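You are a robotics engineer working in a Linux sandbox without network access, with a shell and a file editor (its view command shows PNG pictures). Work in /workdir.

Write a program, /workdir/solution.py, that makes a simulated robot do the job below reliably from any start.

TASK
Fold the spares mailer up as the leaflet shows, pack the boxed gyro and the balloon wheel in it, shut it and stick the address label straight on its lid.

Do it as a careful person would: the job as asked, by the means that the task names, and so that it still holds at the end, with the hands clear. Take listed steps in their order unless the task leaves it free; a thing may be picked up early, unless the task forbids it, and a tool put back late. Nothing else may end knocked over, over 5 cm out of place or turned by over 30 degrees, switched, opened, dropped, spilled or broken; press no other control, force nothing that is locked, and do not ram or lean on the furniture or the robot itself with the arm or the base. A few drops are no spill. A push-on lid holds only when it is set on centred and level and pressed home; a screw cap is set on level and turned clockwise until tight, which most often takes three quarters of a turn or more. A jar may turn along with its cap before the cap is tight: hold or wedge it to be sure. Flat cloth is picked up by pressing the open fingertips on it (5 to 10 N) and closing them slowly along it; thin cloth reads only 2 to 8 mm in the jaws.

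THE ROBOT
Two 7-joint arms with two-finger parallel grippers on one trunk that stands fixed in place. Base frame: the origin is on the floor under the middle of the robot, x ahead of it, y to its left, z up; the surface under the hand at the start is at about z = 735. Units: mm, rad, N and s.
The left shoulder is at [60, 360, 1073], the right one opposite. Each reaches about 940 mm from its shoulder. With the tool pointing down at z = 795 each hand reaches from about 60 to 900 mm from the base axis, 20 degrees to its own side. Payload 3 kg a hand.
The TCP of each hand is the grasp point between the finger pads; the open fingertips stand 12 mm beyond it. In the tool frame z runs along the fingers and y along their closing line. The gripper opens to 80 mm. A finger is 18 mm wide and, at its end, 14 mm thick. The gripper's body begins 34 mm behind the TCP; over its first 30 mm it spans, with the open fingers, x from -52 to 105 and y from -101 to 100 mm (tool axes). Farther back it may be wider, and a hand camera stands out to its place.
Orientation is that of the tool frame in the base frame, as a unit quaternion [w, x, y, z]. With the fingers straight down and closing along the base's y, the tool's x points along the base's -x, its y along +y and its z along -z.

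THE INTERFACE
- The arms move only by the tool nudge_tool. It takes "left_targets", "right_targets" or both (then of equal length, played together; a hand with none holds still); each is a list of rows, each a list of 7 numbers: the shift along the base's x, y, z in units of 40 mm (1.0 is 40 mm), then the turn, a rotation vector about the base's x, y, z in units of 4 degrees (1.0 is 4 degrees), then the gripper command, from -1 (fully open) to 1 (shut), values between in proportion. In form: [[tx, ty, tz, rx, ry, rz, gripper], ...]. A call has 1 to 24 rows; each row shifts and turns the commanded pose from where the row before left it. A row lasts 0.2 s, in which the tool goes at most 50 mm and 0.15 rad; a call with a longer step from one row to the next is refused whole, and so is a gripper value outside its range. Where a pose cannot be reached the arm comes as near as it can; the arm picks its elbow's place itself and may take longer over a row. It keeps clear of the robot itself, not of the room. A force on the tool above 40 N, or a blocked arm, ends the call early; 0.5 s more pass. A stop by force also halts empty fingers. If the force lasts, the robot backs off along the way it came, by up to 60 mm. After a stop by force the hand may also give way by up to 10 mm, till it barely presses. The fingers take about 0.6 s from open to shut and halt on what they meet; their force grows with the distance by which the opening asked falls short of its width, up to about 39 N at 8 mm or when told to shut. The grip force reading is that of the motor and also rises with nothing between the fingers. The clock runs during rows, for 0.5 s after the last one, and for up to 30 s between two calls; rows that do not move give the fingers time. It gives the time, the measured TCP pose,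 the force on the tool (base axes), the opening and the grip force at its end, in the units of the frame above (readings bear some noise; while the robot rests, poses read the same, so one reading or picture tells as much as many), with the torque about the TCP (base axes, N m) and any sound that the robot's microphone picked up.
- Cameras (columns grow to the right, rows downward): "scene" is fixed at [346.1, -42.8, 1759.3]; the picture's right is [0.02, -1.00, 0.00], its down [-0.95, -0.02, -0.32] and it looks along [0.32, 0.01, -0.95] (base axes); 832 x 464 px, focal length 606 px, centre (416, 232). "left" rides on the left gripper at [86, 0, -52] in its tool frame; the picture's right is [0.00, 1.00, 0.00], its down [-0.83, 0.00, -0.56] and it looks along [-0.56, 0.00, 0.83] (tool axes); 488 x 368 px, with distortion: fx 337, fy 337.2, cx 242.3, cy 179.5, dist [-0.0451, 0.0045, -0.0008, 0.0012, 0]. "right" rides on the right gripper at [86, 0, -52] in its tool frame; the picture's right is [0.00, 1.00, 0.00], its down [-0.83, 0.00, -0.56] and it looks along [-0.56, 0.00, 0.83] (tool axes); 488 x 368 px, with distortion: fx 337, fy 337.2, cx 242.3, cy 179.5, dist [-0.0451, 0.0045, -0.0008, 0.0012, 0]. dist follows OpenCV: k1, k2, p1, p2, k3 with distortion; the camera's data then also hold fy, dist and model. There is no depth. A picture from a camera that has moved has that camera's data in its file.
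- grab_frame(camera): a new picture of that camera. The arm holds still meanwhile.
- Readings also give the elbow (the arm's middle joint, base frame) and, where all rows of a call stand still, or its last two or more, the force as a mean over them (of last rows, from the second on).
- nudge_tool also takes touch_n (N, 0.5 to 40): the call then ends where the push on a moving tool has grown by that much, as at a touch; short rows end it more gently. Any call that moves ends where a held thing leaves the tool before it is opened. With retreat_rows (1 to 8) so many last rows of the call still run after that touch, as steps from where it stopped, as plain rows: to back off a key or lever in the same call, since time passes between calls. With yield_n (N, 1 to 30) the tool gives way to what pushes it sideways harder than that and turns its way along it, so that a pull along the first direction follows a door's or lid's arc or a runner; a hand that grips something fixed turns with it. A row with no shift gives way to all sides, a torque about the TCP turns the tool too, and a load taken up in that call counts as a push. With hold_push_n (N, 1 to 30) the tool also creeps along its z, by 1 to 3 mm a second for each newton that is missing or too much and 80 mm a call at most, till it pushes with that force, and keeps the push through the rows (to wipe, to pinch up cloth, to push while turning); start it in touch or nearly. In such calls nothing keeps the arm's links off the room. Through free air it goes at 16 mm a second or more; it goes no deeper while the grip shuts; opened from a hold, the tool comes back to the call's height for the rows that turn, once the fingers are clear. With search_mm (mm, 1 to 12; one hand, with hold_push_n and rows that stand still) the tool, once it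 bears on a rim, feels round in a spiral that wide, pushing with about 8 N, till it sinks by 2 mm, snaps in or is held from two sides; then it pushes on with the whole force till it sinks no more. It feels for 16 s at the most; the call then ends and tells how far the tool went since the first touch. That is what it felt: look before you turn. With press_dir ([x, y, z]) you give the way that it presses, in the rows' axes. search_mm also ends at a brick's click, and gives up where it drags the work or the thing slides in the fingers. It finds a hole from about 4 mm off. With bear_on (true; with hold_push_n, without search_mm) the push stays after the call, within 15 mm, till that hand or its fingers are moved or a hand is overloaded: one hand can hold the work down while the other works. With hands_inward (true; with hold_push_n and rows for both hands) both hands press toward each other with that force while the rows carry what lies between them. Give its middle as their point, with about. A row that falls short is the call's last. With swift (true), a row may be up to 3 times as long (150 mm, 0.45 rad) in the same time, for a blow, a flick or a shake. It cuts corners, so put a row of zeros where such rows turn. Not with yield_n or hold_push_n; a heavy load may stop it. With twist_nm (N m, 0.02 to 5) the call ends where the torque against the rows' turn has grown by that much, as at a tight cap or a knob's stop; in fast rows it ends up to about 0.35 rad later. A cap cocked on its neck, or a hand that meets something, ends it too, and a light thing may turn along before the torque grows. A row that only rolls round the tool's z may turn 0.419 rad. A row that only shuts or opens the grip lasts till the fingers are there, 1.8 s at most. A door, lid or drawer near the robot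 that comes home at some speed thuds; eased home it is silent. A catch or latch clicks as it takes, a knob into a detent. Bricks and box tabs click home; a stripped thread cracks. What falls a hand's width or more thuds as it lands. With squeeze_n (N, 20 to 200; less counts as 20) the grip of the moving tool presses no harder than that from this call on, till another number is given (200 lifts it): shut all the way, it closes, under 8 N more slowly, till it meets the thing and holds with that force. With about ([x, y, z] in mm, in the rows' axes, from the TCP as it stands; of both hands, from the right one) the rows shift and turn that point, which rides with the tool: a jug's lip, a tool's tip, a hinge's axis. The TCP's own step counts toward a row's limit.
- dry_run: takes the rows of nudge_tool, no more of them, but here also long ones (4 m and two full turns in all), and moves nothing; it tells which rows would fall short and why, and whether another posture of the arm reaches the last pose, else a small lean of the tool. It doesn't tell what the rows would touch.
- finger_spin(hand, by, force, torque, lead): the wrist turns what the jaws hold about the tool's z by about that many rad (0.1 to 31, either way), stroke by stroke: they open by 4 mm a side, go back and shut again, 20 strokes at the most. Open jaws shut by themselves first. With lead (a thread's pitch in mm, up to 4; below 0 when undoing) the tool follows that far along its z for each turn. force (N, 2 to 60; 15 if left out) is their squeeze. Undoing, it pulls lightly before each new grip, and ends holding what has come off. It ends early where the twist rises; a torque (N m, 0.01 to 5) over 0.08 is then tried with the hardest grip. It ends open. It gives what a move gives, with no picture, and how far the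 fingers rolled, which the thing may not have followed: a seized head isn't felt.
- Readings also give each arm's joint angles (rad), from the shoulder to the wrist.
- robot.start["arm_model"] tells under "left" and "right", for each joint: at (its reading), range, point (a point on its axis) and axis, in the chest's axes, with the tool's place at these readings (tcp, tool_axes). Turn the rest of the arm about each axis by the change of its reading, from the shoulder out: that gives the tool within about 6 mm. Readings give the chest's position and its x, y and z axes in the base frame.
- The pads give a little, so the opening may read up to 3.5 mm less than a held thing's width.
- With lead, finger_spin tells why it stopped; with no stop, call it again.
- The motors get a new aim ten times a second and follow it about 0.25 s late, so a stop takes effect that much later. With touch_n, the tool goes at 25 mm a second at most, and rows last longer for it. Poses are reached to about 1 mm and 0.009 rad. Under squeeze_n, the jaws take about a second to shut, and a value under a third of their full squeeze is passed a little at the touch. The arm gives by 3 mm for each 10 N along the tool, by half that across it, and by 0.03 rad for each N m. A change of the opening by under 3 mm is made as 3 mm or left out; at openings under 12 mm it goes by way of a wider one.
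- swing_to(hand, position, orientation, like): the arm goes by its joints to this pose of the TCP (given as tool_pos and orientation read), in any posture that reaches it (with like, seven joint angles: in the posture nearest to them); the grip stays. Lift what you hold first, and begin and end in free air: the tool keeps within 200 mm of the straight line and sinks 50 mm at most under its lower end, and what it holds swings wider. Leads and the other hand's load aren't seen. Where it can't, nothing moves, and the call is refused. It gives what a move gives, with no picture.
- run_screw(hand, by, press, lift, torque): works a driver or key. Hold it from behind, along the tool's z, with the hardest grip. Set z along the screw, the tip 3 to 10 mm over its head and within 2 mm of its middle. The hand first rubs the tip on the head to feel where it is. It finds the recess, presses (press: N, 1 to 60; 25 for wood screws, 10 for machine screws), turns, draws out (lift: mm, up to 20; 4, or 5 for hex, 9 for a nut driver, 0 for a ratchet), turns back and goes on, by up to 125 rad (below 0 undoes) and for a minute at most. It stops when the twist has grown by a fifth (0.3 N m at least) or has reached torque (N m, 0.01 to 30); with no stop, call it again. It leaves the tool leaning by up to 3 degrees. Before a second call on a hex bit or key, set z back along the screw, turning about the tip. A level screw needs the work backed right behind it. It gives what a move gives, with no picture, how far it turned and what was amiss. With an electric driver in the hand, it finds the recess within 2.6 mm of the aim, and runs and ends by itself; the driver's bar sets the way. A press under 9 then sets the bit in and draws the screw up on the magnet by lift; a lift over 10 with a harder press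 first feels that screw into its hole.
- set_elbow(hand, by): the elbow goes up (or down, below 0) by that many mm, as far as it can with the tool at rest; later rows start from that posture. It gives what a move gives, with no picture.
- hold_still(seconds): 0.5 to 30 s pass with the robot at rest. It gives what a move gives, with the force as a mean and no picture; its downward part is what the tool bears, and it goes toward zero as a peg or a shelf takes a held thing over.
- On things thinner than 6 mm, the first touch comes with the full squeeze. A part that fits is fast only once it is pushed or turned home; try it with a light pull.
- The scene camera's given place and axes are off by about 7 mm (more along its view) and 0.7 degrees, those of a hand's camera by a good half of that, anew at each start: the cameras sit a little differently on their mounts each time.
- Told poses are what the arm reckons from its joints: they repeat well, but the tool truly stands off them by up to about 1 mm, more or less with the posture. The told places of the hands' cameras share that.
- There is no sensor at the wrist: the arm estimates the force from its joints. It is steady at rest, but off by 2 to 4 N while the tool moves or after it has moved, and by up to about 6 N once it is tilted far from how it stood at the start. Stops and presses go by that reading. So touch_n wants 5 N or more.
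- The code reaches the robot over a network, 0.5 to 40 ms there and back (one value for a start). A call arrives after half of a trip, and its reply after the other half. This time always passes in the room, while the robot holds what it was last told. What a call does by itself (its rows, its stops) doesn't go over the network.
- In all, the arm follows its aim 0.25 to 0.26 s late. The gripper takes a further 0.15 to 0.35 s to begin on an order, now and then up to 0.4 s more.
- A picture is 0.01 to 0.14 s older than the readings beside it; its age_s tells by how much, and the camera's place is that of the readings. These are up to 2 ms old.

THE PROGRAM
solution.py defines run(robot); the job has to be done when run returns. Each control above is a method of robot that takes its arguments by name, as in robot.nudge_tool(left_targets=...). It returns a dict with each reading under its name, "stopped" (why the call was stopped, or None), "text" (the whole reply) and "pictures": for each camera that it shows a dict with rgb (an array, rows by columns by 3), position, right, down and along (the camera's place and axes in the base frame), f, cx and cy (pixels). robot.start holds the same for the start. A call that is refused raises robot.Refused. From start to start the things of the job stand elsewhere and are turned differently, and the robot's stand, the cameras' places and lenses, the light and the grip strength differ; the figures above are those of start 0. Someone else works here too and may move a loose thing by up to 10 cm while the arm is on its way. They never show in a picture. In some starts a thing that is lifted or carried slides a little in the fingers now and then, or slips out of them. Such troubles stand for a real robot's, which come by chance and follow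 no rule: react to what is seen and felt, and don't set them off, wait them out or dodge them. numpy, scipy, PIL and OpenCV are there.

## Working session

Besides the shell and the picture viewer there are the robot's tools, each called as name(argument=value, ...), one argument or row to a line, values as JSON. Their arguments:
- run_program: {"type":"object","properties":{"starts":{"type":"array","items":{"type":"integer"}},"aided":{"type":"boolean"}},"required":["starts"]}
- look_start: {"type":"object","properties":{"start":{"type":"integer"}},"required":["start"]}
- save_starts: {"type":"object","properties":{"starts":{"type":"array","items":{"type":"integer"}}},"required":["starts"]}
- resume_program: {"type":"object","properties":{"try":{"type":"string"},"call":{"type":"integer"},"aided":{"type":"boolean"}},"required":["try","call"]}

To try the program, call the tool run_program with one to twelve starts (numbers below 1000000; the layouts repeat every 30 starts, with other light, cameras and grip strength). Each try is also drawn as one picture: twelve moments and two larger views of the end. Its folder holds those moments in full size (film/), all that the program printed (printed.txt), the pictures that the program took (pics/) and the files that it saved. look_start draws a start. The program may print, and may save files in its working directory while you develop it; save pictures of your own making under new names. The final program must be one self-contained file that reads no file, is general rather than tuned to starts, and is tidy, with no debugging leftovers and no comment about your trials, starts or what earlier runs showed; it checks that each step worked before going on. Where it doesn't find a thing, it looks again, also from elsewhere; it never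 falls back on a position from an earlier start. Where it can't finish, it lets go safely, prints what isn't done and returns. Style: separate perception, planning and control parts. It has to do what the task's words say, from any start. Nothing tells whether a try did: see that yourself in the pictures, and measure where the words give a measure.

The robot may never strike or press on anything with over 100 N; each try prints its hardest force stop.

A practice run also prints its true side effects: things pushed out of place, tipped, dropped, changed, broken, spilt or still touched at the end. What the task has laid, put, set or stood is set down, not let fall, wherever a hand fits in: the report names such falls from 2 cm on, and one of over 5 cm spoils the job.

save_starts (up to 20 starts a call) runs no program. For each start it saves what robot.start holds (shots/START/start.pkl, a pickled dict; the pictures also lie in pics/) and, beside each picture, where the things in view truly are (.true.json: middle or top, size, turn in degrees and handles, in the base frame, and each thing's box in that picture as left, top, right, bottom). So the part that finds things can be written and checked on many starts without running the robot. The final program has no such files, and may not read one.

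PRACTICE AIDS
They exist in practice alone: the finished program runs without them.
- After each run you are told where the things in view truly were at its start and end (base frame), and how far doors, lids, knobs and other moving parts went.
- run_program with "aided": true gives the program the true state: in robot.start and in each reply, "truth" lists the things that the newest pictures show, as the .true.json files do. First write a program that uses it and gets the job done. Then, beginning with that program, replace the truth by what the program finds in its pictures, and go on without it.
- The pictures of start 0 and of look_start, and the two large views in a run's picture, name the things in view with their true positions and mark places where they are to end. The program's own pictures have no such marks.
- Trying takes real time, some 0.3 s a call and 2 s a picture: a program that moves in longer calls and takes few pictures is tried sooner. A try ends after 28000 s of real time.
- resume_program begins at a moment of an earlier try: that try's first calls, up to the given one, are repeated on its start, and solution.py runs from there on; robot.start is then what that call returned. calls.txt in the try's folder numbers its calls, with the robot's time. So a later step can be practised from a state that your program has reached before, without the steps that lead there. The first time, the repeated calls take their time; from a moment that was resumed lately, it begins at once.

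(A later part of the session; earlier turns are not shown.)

```bash
cd /workdir; cat src/f_job.py
```

```text
# ----------------------------------------------------------------------- job

WORK_AREA = ((430, 900), (-650, 650))
STATION_FROM_BOARD = -118
SIDE_PANELS = ("front ear", "back ear", "outer", "top", "inner")
TABS = 2
HOLDING_FORCE = 16
TRIES = 3


class Job:
    """The steps of the job, each with the look or the feel that shows it has worked.

    The right arm works with its elbow out, which keeps its wrist bent and the arms apart. The left
    one has a shelf beside it and keeps its elbow up.
    """

    def __init__(self, robot):
        self.arms = Arms(robot)
        self.mounts = {camera: np.zeros(len(Fit.MOUNT_SPREAD)) for camera in HANDS}
        self.box = {}
        self.packed = []
        self.station = None

    def steps(self):
        return [
            ("finding the things", self.survey),
            ("placing the blank", self.place_blank),
            ("raising the back wall", self.raise_back_wall),
            ("creasing the back wall", self.crease_back_wall),
            ("raising the front wall", self.raise_front_wall),
            ("taking it in the left hand", self.hold_for_right_side),
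            ("folding the right ears", lambda: self.fold_ears("right")),
            ("locking the right wall", lambda: self.lock_side_wall("right")),
            ("taking it in the right hand", self.hold_for_left_side),
            ("folding the left ears", lambda: self.fold_ears("left")),
            ("locking the left wall", lambda: self.lock_side_wall("left")),
            ("letting go of the tray", self.leave_tray),
            ("packing the gyro", lambda: self.pack(GYRO, 45)),
            ("packing the wheel", lambda: self.pack(WHEEL, 52)),
            ("creasing the wings", self.crease_wings),
            ("shutting the lid", self.shut_lid),
            ("peeling the label", self.peel_label),
            ("sticking the label on", self.stick_label),
        ]

    # looking

    def plan(self, kind, hand, *more):
        return kind(Frame.of(self.box), hand, *more)

    def look(self, *hands):
        self.arms.wait(0.5)
        return [View(hand, self.arms.shoot(hand), self.mounts) for hand in hands]

    def look_from(self, poses):
        self.arms.move_both({hand: Leg(pose) for hand, pose in poses.items()})
        return self.look(*poses)

    def look_around(self, hands, *places):
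        """Views of the mailer from some of a LookPlan's places."""
        return [view for place in places
                for view in self.look_from({hand: place(self.plan(LookPlan, hand)) for hand in hands})]

    def track(self, views, loose=(), reach=12):
        """Bring the mailer's state up to date; loose gives the creases whose angles are in doubt."""
        spread = {"x": 8, "y": 8, "yaw": 3, **dict(loose)}
        fit = Fit(MAILER, self.box, spread, views, reach)
        if fit.support() < 0.4:
            refits = [Fit(MAILER, guess, spread, views, 20) for guess in nearby(self.box)]
            fit = max(fit, *refits, key=Fit.support)
        if fit.support() < 0.3:
            raise Trouble("the mailer is not where or how it should be")
        self.box = fit.state

    def track_blank(self, views):
        self.box = search(MAILER, views, around(self.box, 130))[0]
        self.track(views)

    def swing_elbow(self, hand, swivel, place=LookPlan.aloft):
        pose = place(self.plan(LookPlan, hand))
        self.arms.move(hand, Leg(pose))
        self.arms.swing(hand, pose, swivel)

    def straighten_left_arm(self):
        """Unwind the left shoulder, with the elbow upright or, where the shelf is near, a little inward."""
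        self.swing_elbow("left", np.interp(self.box["y"], (-100, -20), (ELBOW_IN, 0)), LookPlan.overhead)

    # the flat blank

    def survey(self):
        front = Frame.on_board(565, 0)
        views = []
        for poses in zip(*(LookPlan(front, hand).overviews() for hand in HANDS)):
            views += self.look_from(dict(zip(HANDS, poses)))
            blank, score = search(MAILER, views, WORK_AREA)
            if score > 0.3:
                break
        else:
            raise Trouble("the mailer was not found")
        self.box = blank
        for poses in zip(*(self.plan(LookPlan, hand).calibration() for hand in HANDS)):
            views += self.look_from(dict(zip(HANDS, poses)))
        fit = Fit(MAILER, blank, {"x": 20, "y": 20, "yaw": 5}, views, 20, HANDS)
        board = find(BOARD, views, around(blank, 200))
        if fit.support() < 0.5 or board is None:
            raise Trouble("the mailer and its board could not be made out")
        self.box, self.station = fit.state, Frame.of(board).moved((STATION_FROM_BOARD, 0, 0))

    def place_blank(self):
        """Push the blank until its front wall overhangs the board, where a finger gets under it."""
        for _ in range(2 * TRIES):
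            u, v, _ = self.station.local(Frame.of(self.box).origin)
            if abs(v) > 30:
                hand = "left" if v > 0 else "right"
                self.arms.move(hand, *self.plan(PushPlan, hand).inward(abs(v), self.station))
            elif -10 < u < 6 and abs(self.box["yaw"] - self.station.state()["yaw"]) < 3:
                return
            else:
                self.push_lengthwise(self.station.moved((0, v, 0)))
            self.track_blank(self.look_around(HANDS, LookPlan.corner))
        raise Trouble("the blank would not slide into place")

    def push_lengthwise(self, goal):
        plans = {hand: self.plan(PushPlan, hand) for hand in HANDS}
        self.arms.move_both({hand: plans[hand].hover(goal) for hand in HANDS})
        self.arms.wait(0.5)
        if Fit(MAILER, self.box, {"x": 1, "y": 1}, self.look(*HANDS), 3).support() < 0.3:
            self.arms.move_both({hand: Leg(plans[hand].hover(goal).poses[0]) for hand in HANDS})
            return
        for legs in zip(*(plans[hand].lengthwise(goal) for hand in HANDS)):
            self.arms.move_both(dict(zip(HANDS, legs)))

    def raise_back_wall(self):
        arms = self.arms
        self.swing_elbow("right", ELBOW_MIDWAY)
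        arms.turn_elbow("right", ELBOW_OUT)
        front, rear = self.plan(BackWallPlan, "right"), self.plan(BackWallPlan, "left")
        arms.move_both({"right": front.to_front_edge(), "left": rear.to_pin()})
        arms.turn_elbow("right", ELBOW_OUT)
        arms.move("left", rear.pin())
        arms.bear_down("left", 23)
        arms.move("right", *front.lift_base())
        arms.wait(5)
        arms.move("right", front.lower_base())
        arms.move_both({"right": front.around_base(), "left": rear.unpin()})
        arms.move("right", *front.tip_base_down())
        self.box["back"] = 48
        self.track(self.look(*HANDS), {"back": 8, "lid": 3}, 20)
        if self.box["back"] < 30:
            raise Trouble("the back wall did not come up")

    def crease_back_wall(self):
        """Card springs back, so the wall is folded far over to come to rest upright."""
        arms = self.arms
        for _ in range(TRIES):
            front, rear = self.plan(BackWallPlan, "right"), self.plan(BackWallPlan, "left")
            arms.turn_elbow("right", ELBOW_OUT)
            arms.move_both({"right": front.to_base(), "left": rear.to_rear()})
            arms.move("right", front.hold_base())
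            arms.bear_down("right", 23)
            with suppress(Blocked):
                arms.move("left", *rear.overfold())
                for angle in (165, 170):
                    if arms.force("left") < 30:
                        arms.move("left", rear.overfold_to(angle))
                        arms.wait(1)
            arms.wait(9)
            arms.move("left", *rear.release())
            arms.move("right", front.off_base())
            self.box.update({"back": 89, "lid": -23, "left back ear": -30, "right back ear": -30})
            self.track(self.look(*HANDS), {"back": 5, "lid": 10, "left back ear": 10, "right back ear": 10})
            if self.box["back"] > 81:
                return
            arms.move("left", rear.around_lid())
        raise Trouble("the back wall does not stay upright")

    # the tray

    def raise_front_wall(self):
        arms = self.arms
        for _ in range(TRIES):
            holder, lifter = self.plan(FrontWallPlan, "left"), self.plan(FrontWallPlan, "right")
            arms.turn_elbow("right", ELBOW_OUT)
            angle = max(self.box.get("front", 0) - 6, 0)
            arms.move_both({"right": lifter.to_edge(angle), "left": holder.to_base()})
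            arms.move("left", holder.hold_base())
            arms.bear_down("left", 28)
            pinched = False
            with suppress(Blocked):
                arms.move("right", *lifter.raise_wall(angle))
                arms.bear_down("left", 14)
                pinched = arms.pinch("right", 1)
            arms.move("left", holder.off_base())
            if pinched:
                self.box["front"] = 90
                self.slide_box("right", 0, 0)
                return
            arms.move("right", *lifter.let_go())
            self.box["front"] = 25
            self.track(self.look_around(HANDS, LookPlan.corner), {"front": 20, "lid": 5})
        raise Trouble("the front wall does not come up")

    def slide_box(self, holder, u, v):
        """The hand that holds the front wall slides the box to u, v from the station and presses it down."""
        self.box.update(self.station.moved((u, v, 0)).state())
        self.arms.move(holder, *self.plan(FrontWallPlan, holder).slide())
        self.arms.bear_down(holder, HOLDING_FORCE)

    def hand_over(self, hand):
        self.arms.move(hand, self.plan(FrontWallPlan, hand).take())
        if not self.arms.pinch(hand, 1):
            raise Trouble("the front wall is not between the fingers")
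        self.arms.move(OTHER[hand], *self.plan(FrontWallPlan, OTHER[hand]).let_go())

    def hold_for_right_side(self):
        self.hand_over("left")
        self.slide_box("left", 0, 0)

    def hold_for_left_side(self):
        """The left wrist stays bent without the elbow going far out if the box stands farther off."""
        self.arms.turn_elbow("right", ELBOW_OUT)
        self.hand_over("right")
        x, y, _ = self.station.origin
        self.slide_box("right", np.clip(np.interp(y, (-150, 0), (640, 680)) - x, 0, 150), -80)
        if self.arms.swivel("left") < 8:
            self.swing_elbow("left", ELBOW_UP)

    def fold_ears(self, hand):
        arms = self.arms
        self.track(self.look_around([hand], LookPlan.beside, LookPlan.corner), {"lid": 5, "back": 2})
        ears = {f"{hand} back ear": SideWallPlan.back_ear, f"{hand} front ear": SideWallPlan.front_ear}
        standing_out = list(ears)
        for _ in range(TRIES):
            plan = self.plan(SideWallPlan, hand)
            arms.turn_elbow(hand, {"left": ELBOW_UP, "right": ELBOW_OUT}[hand])
            try:
                if f"{hand} back ear" in standing_out:
                    arms.move(hand, *plan.hook_back_ear())
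                arms.turn_elbow(hand, {"left": ELBOW_MIDWAY, "right": ELBOW_OUT}[hand])
                for ear in standing_out:
                    fold, leave = ears[ear](plan)
                    arms.move(hand, *fold)
                    arms.wait(6)
                    arms.move(hand, *leave)
                arms.move(hand, *plan.right_back_wall())
            except Blocked:
                arms.move(hand, plan.away_from(arms.aim[hand]))
                arms.bear_down(OTHER[hand], HOLDING_FORCE)
            self.box.update({"back": 90, **dict.fromkeys(ears, 93)})
            views = self.look_around([hand], LookPlan.corner)
            self.track(views, reach=6)
            standing_out = [ear for ear in ears if flap_angle(self.box, ear, views) < 70]
            if not standing_out:
                return
        raise Trouble(f"the {standing_out[0]} does not stay folded in")

    def lock_side_wall(self, hand):
        arms = self.arms
        arms.turn_elbow(hand, {"left": ELBOW_UP, "right": ELBOW_OUT}[hand])
        arms.move(hand, *self.plan(SideWallPlan, hand).raise_wall())
        for _ in range(TRIES):
            plan = self.plan(SideWallPlan, hand)
            arms.clicks, sunk = 0, False
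            with suppress(Blocked):
                arms.move(hand, *plan.pinch_wall())
                sunk = self.sink_tabs(hand, plan)
            arms.grip(hand, 36, squeeze_n=200)
            arms.move(hand, plan.leave_wall())
            self.box.update({f"{hand} {panel}": 90 for panel in SIDE_PANELS})
            views = self.look_around([hand], LookPlan.corner)
            if sunk and stands_upright(self.box, f"{hand} outer", views):
                self.track(views, reach=6)
                return
            arms.move(hand, *plan.gather_wall())
        raise Trouble(f"the {hand} wall does not lock")

    def sink_tabs(self, hand, plan):
        """Work the two tabs of a rolled wall into their slots until they click.

        The wall has given way at one or the other of its two top creases. In the one case its tabs
        go in when it is pushed down between the jaws, in the other when they are swept over the slots.
        """
        arms = self.arms

        def press(legs, squeeze):
            with suppress(Blocked):
                arms.move(hand, *legs, squeeze_n=squeeze)
                arms.bear_down(hand, 31)
                arms.wait(3)

        for _ in range(TRIES):
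            if not arms.pinch(hand, 3, slack=6):
                return False
            v = plan.wall_between(arms.reached(hand))
            arms.bear_down(OTHER[hand], HOLDING_FORCE)
            press(plan.push_pinched(v), 20)
            press(plan.sweep_tabs(v) if arms.clicks < TABS else plan.press_home(v), 200)
            if arms.clicks >= TABS:
                return True
            arms.move(hand, plan.ease_off(v))
        return False

    def leave_tray(self):
        self.swing_elbow("left", ELBOW_IN)
        self.slide_box("right", 0, 5)
        self.arms.move("right", *self.plan(FrontWallPlan, "right").let_go())
        self.track(self.look_around(HANDS, LookPlan.corner, LookPlan.beside), {"lid": 5}, 20)

    # the contents

    def locate(self, shape, hand, z=0.0):
        """Look for a thing on the hand's side of the box, from one place after another."""
        views, beside = [], self.box["y"] + SIDE[hand] * np.array([110, 620])
        for pose in LookPlan(self.station, hand).side_views():
            views += self.look_from({hand: pose})
            state = find(shape, views, (WORK_AREA[0], sorted(beside)), z)
            if state is not None:
                return state
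        raise Trouble(f"the {shape.name} was not found")

    def hover_over(self, shape, hand, plan_for, z=0.0):
        """Bring a hand over a thing, following it until it is seen to lie still there; returns its state."""
        state = self.locate(shape, hand, z)
        for _ in range(2 * TRIES):
            self.arms.move(hand, plan_for(state).hover())
            self.arms.wait(0.5)
            seen = find(shape, self.look(hand), around(state, 40), z)
            if seen is None:
                self.arms.lift(hand, CARD_Z + 160)
                state = self.locate(shape, hand, z)
            elif apart(seen, state) < 5:
                return seen
            else:
                state = seen
        raise Trouble(f"the {shape.name} does not stay in one place")

    def pack(self, shape, width):
        arms, hand, box = self.arms, "left", Frame.of(self.box)
        taken = [box.local(Frame.of(state).origin)[1] for state in self.packed]
        v = 38 if taken and taken[0] < 0 else -36

        def plan_for(state):
            return self.plan(PackPlan, hand, shape, state)

        for _ in range(TRIES + 1):
            plan = plan_for(self.hover_over(shape, hand, plan_for))
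            arms.move(hand, plan.descend(), touch_n=15)
            arms.grip(hand, SHUT, squeeze_n=40)
            arms.wait(0.5)
            if abs(arms.width(hand) - width) < 6:
                with suppress(Slipped):
                    arms.move(hand, plan.carry(v), carrying=True)
                    arms.move(hand, plan.set_down(v), carrying=True, touch_n=12)
            arms.grip(hand, max(arms.width(hand), width) + 11, squeeze_n=200)
            arms.lift(hand, CARD_Z + 120)
            for place in (LookPlan.above, LookPlan.above_aslant):
                seen = find(shape, self.look_around([hand], place), around(self.box, 75), CARD)
                if seen is not None and np.all(np.abs(box.local(Frame.of(seen).origin)[:2]) < (45, 80)):
                    self.packed.append(seen)
                    return
        raise Trouble(f"the {shape.name} could not be put in")

    # the lid

    def crease_wing(self, hand):
        """Fold a wing onto the lid and pinch the two together."""
        plan = self.plan(LidPlan, hand)
        for _ in range(TRIES):
            self.arms.move(hand, *plan.fold_wing(), Leg(plan.pinch_wing()))
            if self.arms.pinch(hand, 2, slack=3):
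                return
            self.arms.move(hand, *plan.leave_wing())
        raise Trouble(f"the {hand} wing does not fold over")

    def crease_wings(self):
        """One hand steadies the lid while the other one folds; the right hand ends holding the tuck flap bent."""
        arms = self.arms
        self.straighten_left_arm()
        self.track(self.look_around(HANDS, LookPlan.beside), {"lid": 5})
        left, right = self.plan(LidPlan, "left"), self.plan(LidPlan, "right")
        rise = 180 - self.box["back"] - self.box["lid"]
        arms.turn_elbow("right", ELBOW_MIDWAY)
        arms.move_both({"left": left.beside_wing(), "right": right.over_flap(rise)})
        arms.move("right", *right.pinch_flap(rise), right.stand_lid(rise))
        self.crease_wing("left")
        loosen, leave = right.leave_flap()
        arms.move("right", loosen)
        arms.move("left", Leg(left.pinch_wing(lower=6), step=GENTLE))
        arms.move("right", leave, Leg(right.beside_wing().poses[-1]))
        arms.turn_elbow("right", ELBOW_UP)
        self.crease_wing("right")
        arms.wait(5)
        arms.move("right", *right.leave_wing())
        arms.turn_elbow("right", ELBOW_LOW)
        arms.move("right", right.to_flap())
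        arms.turn_elbow("right", ELBOW_OUT)
        arms.move("right", *right.fold_flap())
        arms.move("left", *left.leave_wing())
        self.box.update({"lid": -4, "tuck": 107, "left wing": 103, "right wing": 103})

    def shut_lid(self):
        arms = self.arms
        for _ in range(TRIES):
            self.track(self.look_around(["left"], LookPlan.beside, LookPlan.corner), {"lid": 3})
            left, right = self.plan(LidPlan, "left"), self.plan(LidPlan, "right")
            arms.move("left", *left.hold_side_wall())
            arms.bear_down("left", 20)
            if self.guide_flap_in(right):
                break
            arms.move("right", right.take_flap_out())
            arms.move("left", left.leave_side_wall())
            self.box.update({"lid": 90 - LidPlan.AJAR, "tuck": 107})
        else:
            raise Trouble("the tuck flap does not go in behind the front wall")
        arms.move("right", *right.push_lid_home())
        arms.wait(2)
        arms.move("right", right.leave_lid())
        arms.move("left", left.leave_side_wall())
        self.box.update({"lid": 91, "tuck": 88})
        self.check_lid()

    def guide_flap_in(self, plan):
        """Lower the lid by its flap; tells whether that went in, and did not land on the front wall."""
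        with suppress(Blocked):
            for leg in plan.guide_flap_in(90 - self.box["lid"]):
                self.arms.move("right", leg)
                if self.arms.force("right") > 16:
                    return False
            return True
        return False

    def check_lid(self):
        views = self.look_around(HANDS, LookPlan.corner, LookPlan.across)
        self.track(views)
        if lid_gap(self.box, views) > 0.08:
            raise Trouble("the lid does not stay shut")

    # the label

    def peel_label(self):
        arms, hand = self.arms, "right"

        def plan_for(state):
            return LabelPlan(Frame.of({**state, "z": 0}), hand)

        self.straighten_left_arm()
        arms.move("left", Leg(self.plan(LookPlan, "left").behind()))
        for _ in range(TRIES):
            state = self.hover_over(LABEL, hand, plan_for, LABEL_Z)
            plan = plan_for(state)
            arms.turn_elbow(hand, ELBOW_OUT)
            arms.move(hand, plan.approach())
            arms.wait(0.5)
            seen = find(LABEL, self.look(hand), around(state, 20), LABEL_Z)
            if seen is not None and apart(seen, state) < 7:
                arms.move(hand, plan.reach())
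                with suppress(Blocked):
                    arms.move(hand, plan.grasp())
                arms.wait(1)
                arms.move(hand, *plan.peel())
                if find(LABEL, self.look(hand), around(state, 20), LABEL_Z) is None:
                    return
            arms.lift(hand, CARD_Z + 190)
        raise Trouble("the label does not come off its feeder")

    def label_in_hand(self):
        """How the label sits between the right hand's fingers, as the left hand's camera shows it."""
        plan, views = self.plan(LabelPlan, "right"), []
        self.arms.move("right", plan.over_lid())
        for place in (LookPlan.behind, LookPlan.behind_aslant):
            views += self.look_around(["left"], place)
            fit = Fit(HeldLabel(plan.tips(*plan.OVER_LID)), plan.HELD_TRUE,
                      {"along": 8, "across": 8, "turn": 8, "droop": 4}, views, 20)
            if fit.support() > 0.6:
                return fit.state
        raise Trouble("the label is not between the fingers")

    def label_on_lid(self):
        box = Frame.of(self.box)
        guess = {**box.moved((0, -LabelPlan.PLACE, 0)).state(), "z": LabelPlan.LID_TOP - 2}
        views = []
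        for place in (LookPlan.above, LookPlan.above_aslant):
            views += self.look_around(["left"], place)
            fit = Fit(LABEL, guess, {"x": 10, "y": 10, "yaw": 8}, views, 20)
            if fit.support() > 0.5:
                return fit.state
        raise Trouble("the label does not lie on the lid")

    def stick_label(self):
        """The left hand holds the laid part down while the glued end is drawn off the right one's finger."""
        arms = self.arms
        left, right = self.plan(LabelPlan, "left"), self.plan(LabelPlan, "right", self.label_in_hand())
        arms.move("right", *right.lay())
        arms.move("left", *left.hold_down())
        arms.move("right", *right.release())
        arms.move("left", left.lift_off())
        arms.move("right", right.withdraw())
        laid = LabelPlan(Frame.of({**self.label_on_lid(), "z": 0}), "left")
        for u in (34, 11, -11, -34):
            arms.move("left", *laid.dab(u))
        yaw = self.label_on_lid()["yaw"]
        self.check_lid()
        if abs(yaw - self.box["yaw"]) > 5:
            raise Trouble("the label lies askew")

    def give_up(self):
        """Let go where the hands are and lift them clear."""
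        for hand in HANDS:
            try:
                self.arms.grip(hand, min(self.arms.width(hand) + 40, OPEN), squeeze_n=200)
                self.arms.lift(hand, CARD_Z + 250)
            except Trouble as trouble:
                print(f"The {hand} hand could not be lifted clear: {trouble}.")


def run(robot):
    job = Job(robot)
    steps = job.steps()
    for index, (name, step) in enumerate(steps):
        try:
            step()
        except Trouble as trouble:
            print(f"Stopped while {name}: {trouble}.")
            print("Not done:", ", ".join(name for name, _ in steps[index:]))
            job.give_up()
            return
    print("The mailer is packed, shut and labelled.")
```

```bash
cd /workdir; cat src/e_plan.py
```

```text
# ------------------------------------------------------------------ planning

DOWN = np.diag([-1.0, 1.0, -1.0])
PALM = 34.0
ELBOW_LOW, ELBOW_OUT, ELBOW_MIDWAY, ELBOW_UP, ELBOW_IN = 80, 60, 38, 18, -5


class Plan:
    """Poses of one hand in a frame, mirrored so that v counts toward the hand's own side."""

    def __init__(self, frame, hand):
        self.frame, self.hand, self.side = frame, hand, SIDE[hand]

    def at(self, u, v, z, opening, spin=0, back=0, out=0, point=(0, 0, 12)):
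        """The pose that puts a point of the tool at u, v, z.

        From pointing down with its camera toward the robot, the hand spins its camera to its own
        side, then leans away from the robot (back) and to its own side (out).
        """
        side = self.side
        axes = self.frame.axes @ rot_x(-side * out) @ rot_y(back) @ rot_z(-side * spin) @ DOWN
        offset = axes @ (point[0], side * point[1], point[2])
        return Pose(self.frame.point((u, side * v, z)) - offset, axes, opening)

    def shifted(self, pose, u, v, z):
        return pose._replace(position=pose.position + self.frame.axes @ (u, self.side * v, z))


class LookPlan(Plan):
    """Places for a hand's camera."""

    def overviews(self):
        return [self.at(-10, 190, 380, OPEN, back=15), self.at(90, 150, 380, OPEN, back=15),
                self.at(10, 200, 330, OPEN, back=10, out=-20), self.at(-50, 170, 300, OPEN, back=20)]

    def calibration(self):
        return [self.at(70, 190, 260, OPEN, 90, out=-15), self.corner(),
                self.at(-10, 140, 260, OPEN, back=15)]

    def side_views(self):
        return [self.at(60, 320, 280, OPEN, back=10), self.at(130, 330, 330, OPEN, back=10, out=-15),
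                self.at(-30, 230, 330, OPEN, back=5), self.at(60, 280, 300, OPEN, 90)]

    def aloft(self):
        return self.at(0, 230, 270, OPEN, 40)

    def overhead(self):
        return self.at(0, 20, 230, OPEN, 40)

    def corner(self):
        return self.at(-20, 190, 170, OPEN, 40)

    def beside(self):
        return self.at(10, 210, 190, OPEN, 90)

    def across(self):
        return self.at(0, 135, 190, OPEN, 90)

    def above(self):
        return self.at(-20, 0, 170, OPEN, back=8)

    def above_aslant(self):
        return self.at(-15, 25, 185, OPEN, 35, 8)

    def behind(self):
        return self.at(90, 70, 200, OPEN, 150)

    def behind_aslant(self):
        return self.at(60, 100, 190, OPEN, 120)


class PushPlan(Plan):
    """Sliding the flat blank with shut fingertips against its edges."""

    def _tip(self, edge, gap, z):
        return self.at(edge * (66 + gap), 185, z, SHUT, spin=-90)

    def edge_toward(self, goal):
        """1 if this side has to be pushed on its rear edge to reach the goal, -1 for its front edge."""
        return 1 if goal.local(self.frame.point((0, self.side * 185, 0)))[0] > -3 else -1

    def hover(self, goal):
        return Leg(self._tip(self.edge_toward(goal), 8, 120), self._tip(self.edge_toward(goal), 8, 50))

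    def lengthwise(self, goal):
        edge, end = self.edge_toward(goal), PushPlan(goal, self.hand)
        return [Leg(self._tip(edge, 8, 4), step=15),
                Leg(self._tip(edge, 8, -1.5), self._tip(edge, 0, -1.5), step=GENTLE),
                Leg(end._tip(edge, 0, -1.5), step=5), Leg(end._tip(edge, 5, 0), end._tip(edge, 5, 120))]

    def inward(self, distance, station):
        """Push on the side wall's end or, if the hand would come near the feeder there, on the front ear."""
        near = max(station.local(self.frame.point((u, self.side * v, 0)))[0] for u, v in ((0, 345), (27, 260)))
        u, touch = (-25, 237) if near < 74 else (-80, 162)

        def tip(v, z):
            return self.at(u, touch + v, z, SHUT)
        return [Leg(tip(9, 120), tip(9, 4)), Leg(tip(9, -1.5), tip(-3, -1.5), step=GENTLE),
                Leg(tip(-distance, -1.5), step=5), Leg(tip(5 - distance, 0), tip(5 - distance, 120))]


class BackWallPlan(Plan):
    """Creasing the back wall: one hand works from the front and one from the rear."""

    def _pin(self, z):
        return self.at(101, 60, z, SHUT, 180, 25, 10, (7, -10, 12))

    def to_pin(self):
        return Leg(self.at(90, 150, 120, SHUT, 60), self._pin(60), self._pin(6))

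    def pin(self):
        return Leg(self._pin(-6), step=GENTLE)

    def unpin(self):
        return Leg(self.at(110, 70, 40, SHUT, 180, 15, 10), self.at(150, 120, 200, SHUT, 180),
                   self.at(205, 160, 205, OPEN, 165))

    def to_front_edge(self):
        return Leg(self.at(-105, 90, 120, SHUT, 15), self.at(-140, 75, 30, SHUT, 15, -8, -12),
                   self.at(-140, 75, -15, SHUT, 15, -14, -12))

    def _under_base(self, angle):
        v, out = np.interp(angle, (45, 90), (75, 84)), np.interp(angle, (20, 60, 100), (-12, 14, 26))
        radius, u, along = (170.5, 56.5, -10) if angle < 66 else (148, 55, 12)
        return self.at(u - radius * cos(angle), v, radius * sin(angle), SHUT, 15, -24, out, (-9, 9, along))

    def lift_base(self):
        return [Leg(self.shifted(self._under_base(0), -10, 0, -7), *map(self._under_base, (0, 2, 4, 7, 10, 14, 20)),
                    step=8),
                Leg(*map(self._under_base, range(30, 81, 10))), Leg(*map(self._under_base, (90, 103)))]

    def lower_base(self):
        return Leg(*map(self._under_base, (90, 80, 70, 60, 50, 45)))

    def _over_base(self, u, z):
        return self.at(u, 40, z, SHUT, back=-5)

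    def around_base(self):
        return Leg(self.at(-97, 65, 97, SHUT, 10, -15), self._over_base(-108, 172), self._over_base(-40, 175))

    def tip_base_down(self):
        """Laying the base flat again raises the back wall and the lid."""
        arc = [self._over_base(56.5 - 150 * cos(a), 150 * sin(a) + 4) for a in (60, 50, 40, 30, 20, 10, 3)]
        return [Leg(*arc, step=20), self.off_base()]

    def _on_base(self, z):
        return self.at(-48, 0, z, OPEN, back=-20, point=(7, 0, 12))

    def to_base(self):
        return Leg(self._on_base(40), self._on_base(6))

    def hold_base(self):
        return Leg(self._on_base(-6), step=GENTLE)

    def off_base(self):
        return Leg(self.at(-70, 20, 50, OPEN, back=-15), self.at(-70, 150, 170, OPEN, 40))

    def _behind(self, u, z, back, spin=180, v=99, out=10):
        return self.at(u, v, z, OPEN, spin, back, out, (-9, 46, 12))

    def _on_wall(self, angle):
        return self._behind(56.5 + 46 * cos(angle) + 1.5 * sin(angle), 46 * sin(angle) - 1.5 * cos(angle),
                            25, 180, np.interp(angle, (100, 125), (99, 78)),
                            np.interp(angle, (105, 135), (10, 2)))

    def around_lid(self):
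        return Leg(self.at(205, 200, 240, OPEN, 160))

    def to_rear(self):
        return Leg(self._behind(228, 170, 0, 160, 105), self._behind(228, 40, 0, 160, 105))

    def overfold(self):
        return [Leg(self._behind(195, 35, 5, 170), self._behind(150, 35, 18), self._behind(100, 42, 25),
                    self._on_wall(80), self._on_wall(90), step=22),
                Leg(*map(self._on_wall, (100, 110, 120, 135)), step=6),
                Leg(*map(self._on_wall, (145, 150, 155, 160)), step=2.5)]

    def overfold_to(self, angle):
        return Leg(self._on_wall(angle), step=GENTLE)

    def release(self):
        return [Leg(*map(self._on_wall, (135, 125, 110, 95)), step=12),
                Leg(self._behind(110, 50, 20), self._behind(160, 80, 10), step=20),
                Leg(self.at(185, 170, 260, OPEN, 180), self.at(70, 220, 240, OPEN, 90))]


class FrontWallPlan(Plan):
    """Raising the front wall, and holding the box by it."""

    GRIP_AT = {"left": 80, "right": 68}

    def _on_base(self, z):
        return self.at(-10, 85, z, OPEN, -12)

    def to_base(self):
        return Leg(self.at(-10, 150, 220, OPEN, -12), self._on_base(100), self._on_base(5))

    def hold_base(self):
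        return Leg(self._on_base(-6), step=GENTLE)

    def off_base(self):
        return Leg(self.at(-10, 120, 90, OPEN, -12), self.at(-30, 170, 130, OPEN, 40))

    def _at_edge(self, angle):
        return self.at(-56.5 - 57.5 * cos(angle), self.GRIP_AT[self.hand], 57.5 * sin(angle), 44, 90, -24,
                       np.interp(angle, (45, 70), (-8, 0)), (0, -22, 0))

    def to_edge(self, angle):
        above = self.at(-110, self.GRIP_AT[self.hand], 45 + angle, 44, 90, -12, -8)
        return Leg(self.at(-100, 80, 120, 44, 90), above, self.shifted(self._at_edge(angle), -8, 0, 20))

    def astride(self, opening, z=30.0):
        return self.at(-56.5 + 0.03 * z, self.GRIP_AT[self.hand], z, opening, 90, 2)

    def raise_wall(self, angle):
        """Lift the wall by its edge from this angle on; the box gives way a little to the rear."""
        angles = [angle] + [a for a in (5, 10, 20, 30, 45, 60, 75) if a > angle]
        return [Leg(self.shifted(self._at_edge(angle), -6, 0, 0), step=15),
                Leg(*map(self._at_edge, angles), self.shifted(self.astride(44), 4, 0, 0), step=8),
                Leg(*(self.shifted(self.astride(opening), 4, 0, 0) for opening in (30, 16)))]

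    def take(self):
        return Leg(self.at(-60, 140, 110, 40, 90), self.astride(40, 80), self.astride(40))

    def slide(self):
        return [Leg(self.astride(SHUT, 30.5), step=10), Leg(self.astride(SHUT, 28), step=GENTLE)]

    def let_go(self):
        return [Leg(self.astride(40, 28)), Leg(self.astride(40, 90), self.at(-50, 190, 130, OPEN, 90))]


class SideWallPlan(Plan):
    """Folding in the two ears of one side, then rolling its wall over them into the slots."""

    EAR_OVERFOLD = 158

    def _hook(self, u, v, opening=OPEN, raised=0):
        return self.at(u, v, np.interp(u, (30, 97), (22, 30)), opening, 90,
                       np.interp(u, (50, 97), (0, -11)), 30, (0, opening / 2, 12 + raised))

    def _back_ear(self, angle, z=None):
        z = np.interp(angle, (100, 125, 150), (35, 22, 12)) if z is None else z
        along = np.interp(angle, (70, 95), (0, 12))
        return self.at(58 - 42 * sin(angle) + 1.5 * cos(angle), 95 + 42 * cos(angle) + 1.5 * sin(angle),
                       z + 0.85 * (12 - along), OPEN, 0, np.interp(angle, (20, 90), (-30, -22)), 0,
                       (np.interp(angle, (80, 100), (9, -9)), -53, along))

    def _front_ear(self, angle):
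        return self.at(-56.5 + 35 * sin(angle) - 1.5 * cos(angle), 95 + 35 * cos(angle) + 1.5 * sin(angle),
                       25, OPEN, 0, np.interp(angle, (70, 110), (-8, 4)), 0,
                       (np.interp(angle, (80, 100), (-9, 9)), -53, 12))

    def hook_back_ear(self):
        """Creasing the back wall has bent its ears backward; a finger pulls one forward again."""
        hooked = self._hook(55, 137, 50)
        return [Leg(self._hook(97, 150, raised=70), self._hook(97, 138), step=30),
                Leg(self._hook(55, 137), hooked, hooked, hooked, self._hook(20, 134, 50), step=15),
                Leg(self._hook(35, 137, 50), self._hook(40, 150, 50, 45), self.at(10, 215, 70, OPEN, 10, 5),
                    step=30)]

    def back_ear(self):
        """The legs that fold the back ear far over, and those that leave it."""
        start = self._back_ear(8)
        fold = [Leg(self.shifted(start, -25, 40, 25), self.shifted(start, 0, 25, 0), start, step=30),
                Leg(*map(self._back_ear, (25, 40, 55, 70, 80, 90, 100)), step=20),
                Leg(*map(self._back_ear, np.linspace(100, self.EAR_OVERFOLD, 6)[1:]), step=8)]
        arc = [self._back_ear(angle, 12) for angle in (140, 125, 110, 95)]
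        return fold, [Leg(*arc, self.shifted(arc[-1], -5, 25, 0), step=12),
                      Leg(self.shifted(self._back_ear(70), -10, 40, 10))]

    def front_ear(self):
        start = self._front_ear(0)
        fold = [Leg(self.shifted(start, 40, 35, 55)),
                Leg(self.shifted(start, 20, 35, 0), self.shifted(start, -8, 35, 0),
                    self.shifted(start, -8, 0, 0), step=30),
                Leg(*map(self._front_ear, np.linspace(0, self.EAR_OVERFOLD, 13)), step=20)]
        arc = [self._front_ear(angle) for angle in (140, 125, 110, 95, 80, 70)]
        return fold, [Leg(*arc, self.shifted(arc[-1], 10, 30, 10), step=20)]

    def away_from(self, pose):
        return Leg(self.shifted(pose, -10, 5, 60), self.shifted(pose, -20, 70, 90), step=15)

    def right_back_wall(self):
        """Dragging the top of the back ear forward stands the back wall fully upright."""
        def tip(u, z):
            return self.at(u, 93, z, SHUT, back=-15, point=(9, 0, 12))
        return [Leg(tip(34, 80), tip(39, 64)), Leg(tip(38, 56.5), tip(26, 51.5), tip(22, 51.5), step=2),
                Leg(tip(21, 62), step=4), Leg(tip(0, 85))]

    def _finger(self, v, z, out, opening=SHUT, face=13):
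        """The inner finger's tip at v, z: its outer face, or with face=0 its pad."""
        return self.at(0, v, z, opening, out=out, point=(0, -opening / 2 - face, 12))

    def raise_wall(self):
        """Lift the wall by its end, stand it up and turn its inner half in over the ears."""
        curl = [(216.5, 3, 0), (215, 10, 8), (212.5, 19, 16), (207, 29, 22), (200, 36, 25), (178, 38, 25),
                (170, 52, 25)]
        arc = [self._finger(95 + 46 * cos(a), 61 + 46 * sin(a), 25, np.interp(a, (130, 165), (OPEN, 60)))
               for a in (105, 120, 135, 150, 165)]
        return [Leg(self._finger(227, 60, 0), self._finger(227, 4, 0)),
                Leg(self._finger(227, -2, 0), self._finger(217, -2, 0), step=GENTLE),
                Leg(*(self._finger(*place) for place in curl), step=5),
                Leg(self._finger(158, 70, 25), self._finger(140, 86, 25), self._finger(120, 97, 25), step=10),
                Leg(self._finger(120, 97, 25, OPEN), self._finger(97, 103, 25, OPEN), step=8),
                Leg(*arc, step=10)]

    def gather_wall(self):
        """The outer finger stands a wall up again that has sprung open; the inner one passes over it."""
        def outer_finger(v, z, out):
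            return self.at(0, v, z, 30 + out, out=out, point=(0, 15 + out / 2, 12))
        return [Leg(outer_finger(185, 100, 40), outer_finger(185, 38, 50)),
                Leg(*(outer_finger(101, 37, out) for out in (50, 45, 40, 35, 30)), step=8)]

    def _astride(self, z, opening, v=94.5):
        return self.at(0, v, z, opening)

    def pinch_wall(self):
        """The inner finger rolls the inner half down against the ears."""
        return [Leg(self._finger(50, 59, 25, 55, 0), step=10),
                Leg(self._finger(53, 38, 20, 49.5, 0), self._finger(68, 24, 8, 32, 0), step=5),
                Leg(self._astride(24, 22, 90), self._astride(18, 22, 90), step=2),
                Leg(self._astride(18, SHUT, 93), self._astride(18, SHUT))]

    def wall_between(self, pose):
        """The v of a wall that the jaws hold in this pose."""
        return self.side * self.frame.local(pose.position + pose.axes @ (0, 0, -PALM))[1]

    def _palm(self, v, z, opening, out=0, inward=0):
        """A point of the palm, so far toward the inner finger, at v, z."""
        return self.at(0, v, z, opening, out=out, point=(0, -inward, -PALM))

    def push_pinched(self, v):
        return [Leg(self._palm(v, 54, SHUT), step=GENTLE)]

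    def press_home(self, v):
        return [Leg(self._palm(v, 62, 30), step=3), Leg(self._palm(v, 54, 30), step=1)]

    def sweep_tabs(self, v):
        """With the palm on the wall's top, one finger sweeps the tabs over their slots."""
        def palm(z, out):
            return self._palm(v, z, 36, out, 13)
        return [Leg(palm(66, 15), step=10), Leg(palm(54, 15), step=1),
                Leg(palm(51, 0), palm(51, -8), step=GENTLE, turn=1.5),
                Leg(palm(51, -20), step=GENTLE, turn=0.8), Leg(palm(50, -1), step=GENTLE, turn=3)]

    def ease_off(self, v):
        return Leg(self._palm(v, 64, 36, inward=13), self._palm(v, 64, 22), step=3)

    def leave_wall(self):
        return Leg(self._astride(25, 36), self._astride(90, 60))


class PackPlan(Plan):
    """Carrying a thing from the board into the box; the frame is the box's."""

    def __init__(self, frame, hand, shape, state):
        super().__init__(frame, hand)
        self.thing = Plan(Frame.on_board(state["x"], state["y"]), hand)
        self.u, self.v, _ = self.frame.local(self.thing.frame.origin) * (1, self.side, 1)
        if shape is GYRO:
            self.spin = (110 - state["yaw"]) % 180 - 20
        else:
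            self.spin = 0 if self.v > 220 else 90

    def over_thing(self, z, opening=OPEN):
        return self.thing.at(0, 0, z, opening, self.spin)

    def hover(self):
        return Leg(self.over_thing(150), self.over_thing(60))

    def descend(self):
        return Leg(self.over_thing(25), self.over_thing(4), step=12)

    def carry(self, v):
        """Low over the board and wide of the lid's wing, then up and over the wall."""
        lifted = self.over_thing(30, SHUT)
        return Leg(lifted, self.shifted(lifted, 0, max(265 - self.v, 0), 0), self.at(-5, 265, 30, SHUT),
                   self.at(-5, 215, 78, SHUT), self.at(2, v, 78, SHUT), self.at(2, v, 35, SHUT), step=30)

    def set_down(self, v):
        return Leg(self.at(2, v, 15.5, SHUT), step=4)


class LidPlan(Plan):
    """Creasing the wings and the tuck flap, and shutting the lid.

    rise is the lid's angle above its shut place.
    """

    UPRIGHT = 95
    AJAR = 60
    TUCKED = 112

    def __init__(self, frame, hand):
        super().__init__(frame, hand)
        self.lid = Plan(frame.moved((HALF_BASE, 0, WALL), rot_y(self.UPRIGHT - 90)), hand)

    def _flap(self, rise, opening, above=0):
        return self.at(HALF_BASE - LID * cos(rise), 40, WALL + LID * sin(rise) + 22 + above, opening, 90)

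    def over_flap(self, rise):
        return Leg(self.at(30, 170, 260, OPEN, 90), self._flap(rise, OPEN, 50))

    def pinch_flap(self, rise):
        return [Leg(self._flap(rise, OPEN), step=20), Leg(self._flap(rise, SHUT))]

    def stand_lid(self, rise):
        return Leg(*(self._flap(a, SHUT) for a in np.linspace(rise, self.UPRIGHT, 4)[1:]), step=8)

    def leave_flap(self):
        return [Leg(self._flap(self.UPRIGHT, 60)),
                Leg(self._flap(self.UPRIGHT, 60, 50), self.at(70, 170, 235, 66, 90, out=20))]

    def _wing(self, angle, beside=0, behind=0):
        radius = np.interp(angle, (0, 45, 80, 100, 170), (35, 35, 44, 33, 30))
        ahead = radius * sin(angle) - 1.5 * cos(angle) - behind
        opening = 66 if angle <= 100 else 2 * ahead - 3
        return self.lid.at(-ahead, 87 + radius * cos(angle) + 1.5 * sin(angle) + beside,
                           np.interp(angle, (30, 110), (72, 56)), opening, 90, 0,
                           np.interp(angle, (20, 110), (48, 66)),
                           (-9, -opening / 2 - np.interp(angle, (80, 100), (14, 0)), 12))

    def beside_wing(self):
        return Leg(self.at(30, 230, 170, 66, 80, out=20), self._wing(0, 65, 22))

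    def fold_wing(self):
        return [Leg(self._wing(0, 45, 22), self._wing(0, 0, 22), step=30),
                Leg(*map(self._wing, (0, 15, 30, 45, 60, 80, 100)), step=14),
                Leg(*map(self._wing, range(110, 161, 10)), step=8)]

    def pinch_wing(self, lower=0):
        return self.lid.at(-1.5, 57, 56 - lower, SHUT, 90, 0, 66, (-9, 0, 12))

    def leave_wing(self):
        return [Leg(*map(self._wing, (160, 145, 130, 115, 100)), self._wing(100, 25), step=8),
                Leg(self._wing(100, 70))]

    @staticmethod
    def _on_flap(rise, tuck, radius):
        """The flap's crease, and a point on the flap's outer face, as u and z."""
        crease = np.array([HALF_BASE - LID * cos(rise), WALL + LID * sin(rise)])
        slope = rise - tuck
        return crease, crease + [1.5 * sin(slope) - radius * cos(slope), 1.5 * cos(slope) + radius * sin(slope)]

    def _tuck(self, tuck):
        u, z = self._on_flap(self.UPRIGHT, tuck, 35)[1]
        face = np.interp(self.UPRIGHT - tuck, (-10, 10), (0, 14))
        return self.at(u, 25, z, 70, 90, point=(0, -35 - face, 12))

    def _straddle(self, rise, tuck, radius, back, slack=0):
        """One fingertip on the flap and the other on the lid, which holds the crease between them."""
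        crease, (u, z) = self._on_flap(rise, tuck, radius)
        normal = np.array([sin(rise), cos(rise)])
        opening = ((crease - (u, z)) @ normal + 1.5) / (normal @ (cos(back), -sin(back))) + slack
        return self.at(u, 25, z, opening, 90, back, point=(0, -opening / 2, 12))

    def to_flap(self):
        return Leg(self.at(75, 150, 240, 70, 90, out=15), self.shifted(self._tuck(0), 15, 40, 45))

    def fold_flap(self):
        return [Leg(self.shifted(self._tuck(0), 15, 0, 0)),
                Leg(*map(self._tuck, (0, 20, 40, 60, 75, 90, 105, self.TUCKED)), step=12),
                Leg(*(self._straddle(self.UPRIGHT, self.TUCKED, 35, 0, slack)
                      for slack in (30, 22, 14, 6, 2)), step=6)]

    def _on_side_wall(self, depth):
        return self.at(0, 99.5 - 0.27 * depth, 59.5 - depth, 70, 90, out=38, point=(-2, 0, 12))

    def hold_side_wall(self):
        return [Leg(self.at(0, 170, 130, 70, 90, out=38), self._on_side_wall(-35), self._on_side_wall(-8),
                    step=25), Leg(self._on_side_wall(9), step=GENTLE)]

    def leave_side_wall(self):
        return Leg(self._on_side_wall(-40), step=10)

    def _guiding(self, rise):
        """The lower the lid comes, the farther its flap is bent in and the higher up it is held."""
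        return self._straddle(rise, np.interp(rise, (21, 25, 34, 47, 65), (114, 116, 116, 112, 110)),
                              np.interp(rise, (21, 25, 29, 39), (27, 30, 33, 35)),
                              np.interp(rise, (29, 40, 47, 85), (-22, -20, -18, -2)))

    def guide_flap_in(self, rise):
        return [Leg(self._guiding(stage), step=8)
                for stage in (85, 72, self.AJAR, 47, 40, 34, 29, 25, 21) if stage < rise + 5]

    def take_flap_out(self):
        return Leg(*map(self._guiding, (34, 47, self.AJAR)), step=6)

    def _on_lid(self, rise, back=-5, opening=76):
        radius = np.interp(rise, (5, 20), (76, 72))
        return self.at(HALF_BASE - radius * cos(rise) + 1.5 * sin(rise), 25,
                       WALL + radius * sin(rise) + 1.5 * cos(rise), opening, 90, back, 0, (0, opening / 2, 12))

    def push_lid_home(self):
        """The rear fingertip stays on the lid while the front one lets the flap go and moves over the wall."""
        stages = [(20, -19, 44), (18.5, -16, 49), (17, -14, 54), (15, -12, 60), (12.5, -10, 66), (10, -7, 71)]
        return [Leg(*(self._on_lid(*stage) for stage in stages), self._on_lid(5), step=2),
                Leg(*map(self._on_lid, (0, -3)), step=GENTLE)]

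    def leave_lid(self):
        return Leg(self._on_lid(10), self._on_lid(30), step=8)


class LabelPlan(Plan):
    """Peeling the label off its feeder (in the label's frame) and laying it on the lid (in the box's).

    held tells how the label has slid and turned between the fingers, which the hand makes up for.
    """

    PLACE = 20
    LID_TOP = 60
    LAID = 58
    OVER_LID = (-10, PLACE, 150)
    HELD_TRUE = {"along": 0.0, "across": 0.0, "turn": 0.0, "droop": 6.0}

    def __init__(self, frame, hand, held=HELD_TRUE):
        super().__init__(frame, hand)
        self.held = held

    def tips(self, u, v, z):
        """The frame between the fingertips, with x along the label and z across its face."""
        slanted = self.frame.moved((u, self.side * v, z), rot_y(45) @ rot_z(-self.held["turn"]))
        return slanted.moved((-self.held["along"], -self.held["across"], 0))

    def _pinch(self, u, v, z, opening):
        return Plan(self.tips(u, v, z), self.hand).at(0, 0, 0, opening, 90, -90)

    def hover(self):
        return Leg(self.at(-20, 20, 200, 40, 90))

    def approach(self):
        return Leg(self.at(-60, 30, 190, 40, 90, -15), self._pinch(-85, 0, 130, 40),
                   self._pinch(-65, 0, LABEL_Z + 4, 40))

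    def reach(self):
        return Leg(self._pinch(-45, 0, LABEL_Z + 5, 40), self._pinch(-27, 0, LABEL_Z + 7, 40), step=8)

    def grasp(self):
        return Leg(self._pinch(-27, 0, LABEL_Z + 12, SHUT))

    def peel(self):
        arc = [self._pinch(s - 21 - (s + 10) * cos(52), 0, LABEL_Z + (s + 10) * sin(52), SHUT)
               for s in (15, 30, 45, 60, 72)]
        return [Leg(*arc, step=4), Leg(self._pinch(-20, 0, 170, SHUT), step=10)]

    def over_lid(self):
        return Leg(self._pinch(*self.OVER_LID, SHUT), step=20)

    def _laying(self, laid, opening=SHUT):
        free = HeldLabel.OVERHANG - laid
        return self._pinch(45 - laid - free * cos(47), self.PLACE, self.LID_TOP + free * sin(47), opening)

    def lay(self):
        return [Leg(self._pinch(-4, self.PLACE, self.LID_TOP + 70, SHUT), step=20),
                Leg(self._pinch(-4, self.PLACE, self.LID_TOP + 59, SHUT), step=3),
                Leg(*map(self._laying, (10, 20, 30, 40, 50, self.LAID)), step=3)]

    def release(self):
        end = self._laying(self.LAID, 12)
        return [Leg(self.shifted(end, 4, 0, 4)),
                Leg(self.shifted(end, -3, 0, 3), self.shifted(end, -22, 0, 3), step=2),
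                Leg(self.shifted(end, -40, 0, 8), step=3), Leg(self.at(-60, 50, 130, 12, 90, -30), step=13)]

    def withdraw(self):
        return Leg(self.at(-30, 150, 190, OPEN, 90, -15), self.at(0, 230, 220, OPEN, 90))

    def _on_label(self, depth):
        spot = Plan(self.frame.moved((21, 12 - self.PLACE, self.LID_TOP), rot_z(-45)), self.hand)
        return spot.at(0, -0.3 * depth, -depth, SHUT, 90, out=45, point=(9, 0, 12))

    def hold_down(self):
        spot = self._on_label(0)
        return [Leg(self.shifted(spot, 50, 60, 90), self.shifted(spot, 15, 15, 25), self._on_label(-6), step=25),
                Leg(self._on_label(7), step=GENTLE)]

    def lift_off(self):
        spot = self._on_label(0)
        return Leg(self.shifted(spot, 15, 15, 25), self.shifted(spot, 30, 150, 100), step=25)

    def dab(self, u):
        """Both fingertips press one stretch of the label on; the frame is the laid label's."""
        def tips(height):
            return self.at(u, 0, self.LID_TOP + height, 30)
        return [Leg(tips(15), tips(3), step=15), Leg(tips(-5), step=GENTLE), Leg(tips(15), step=10)]
```

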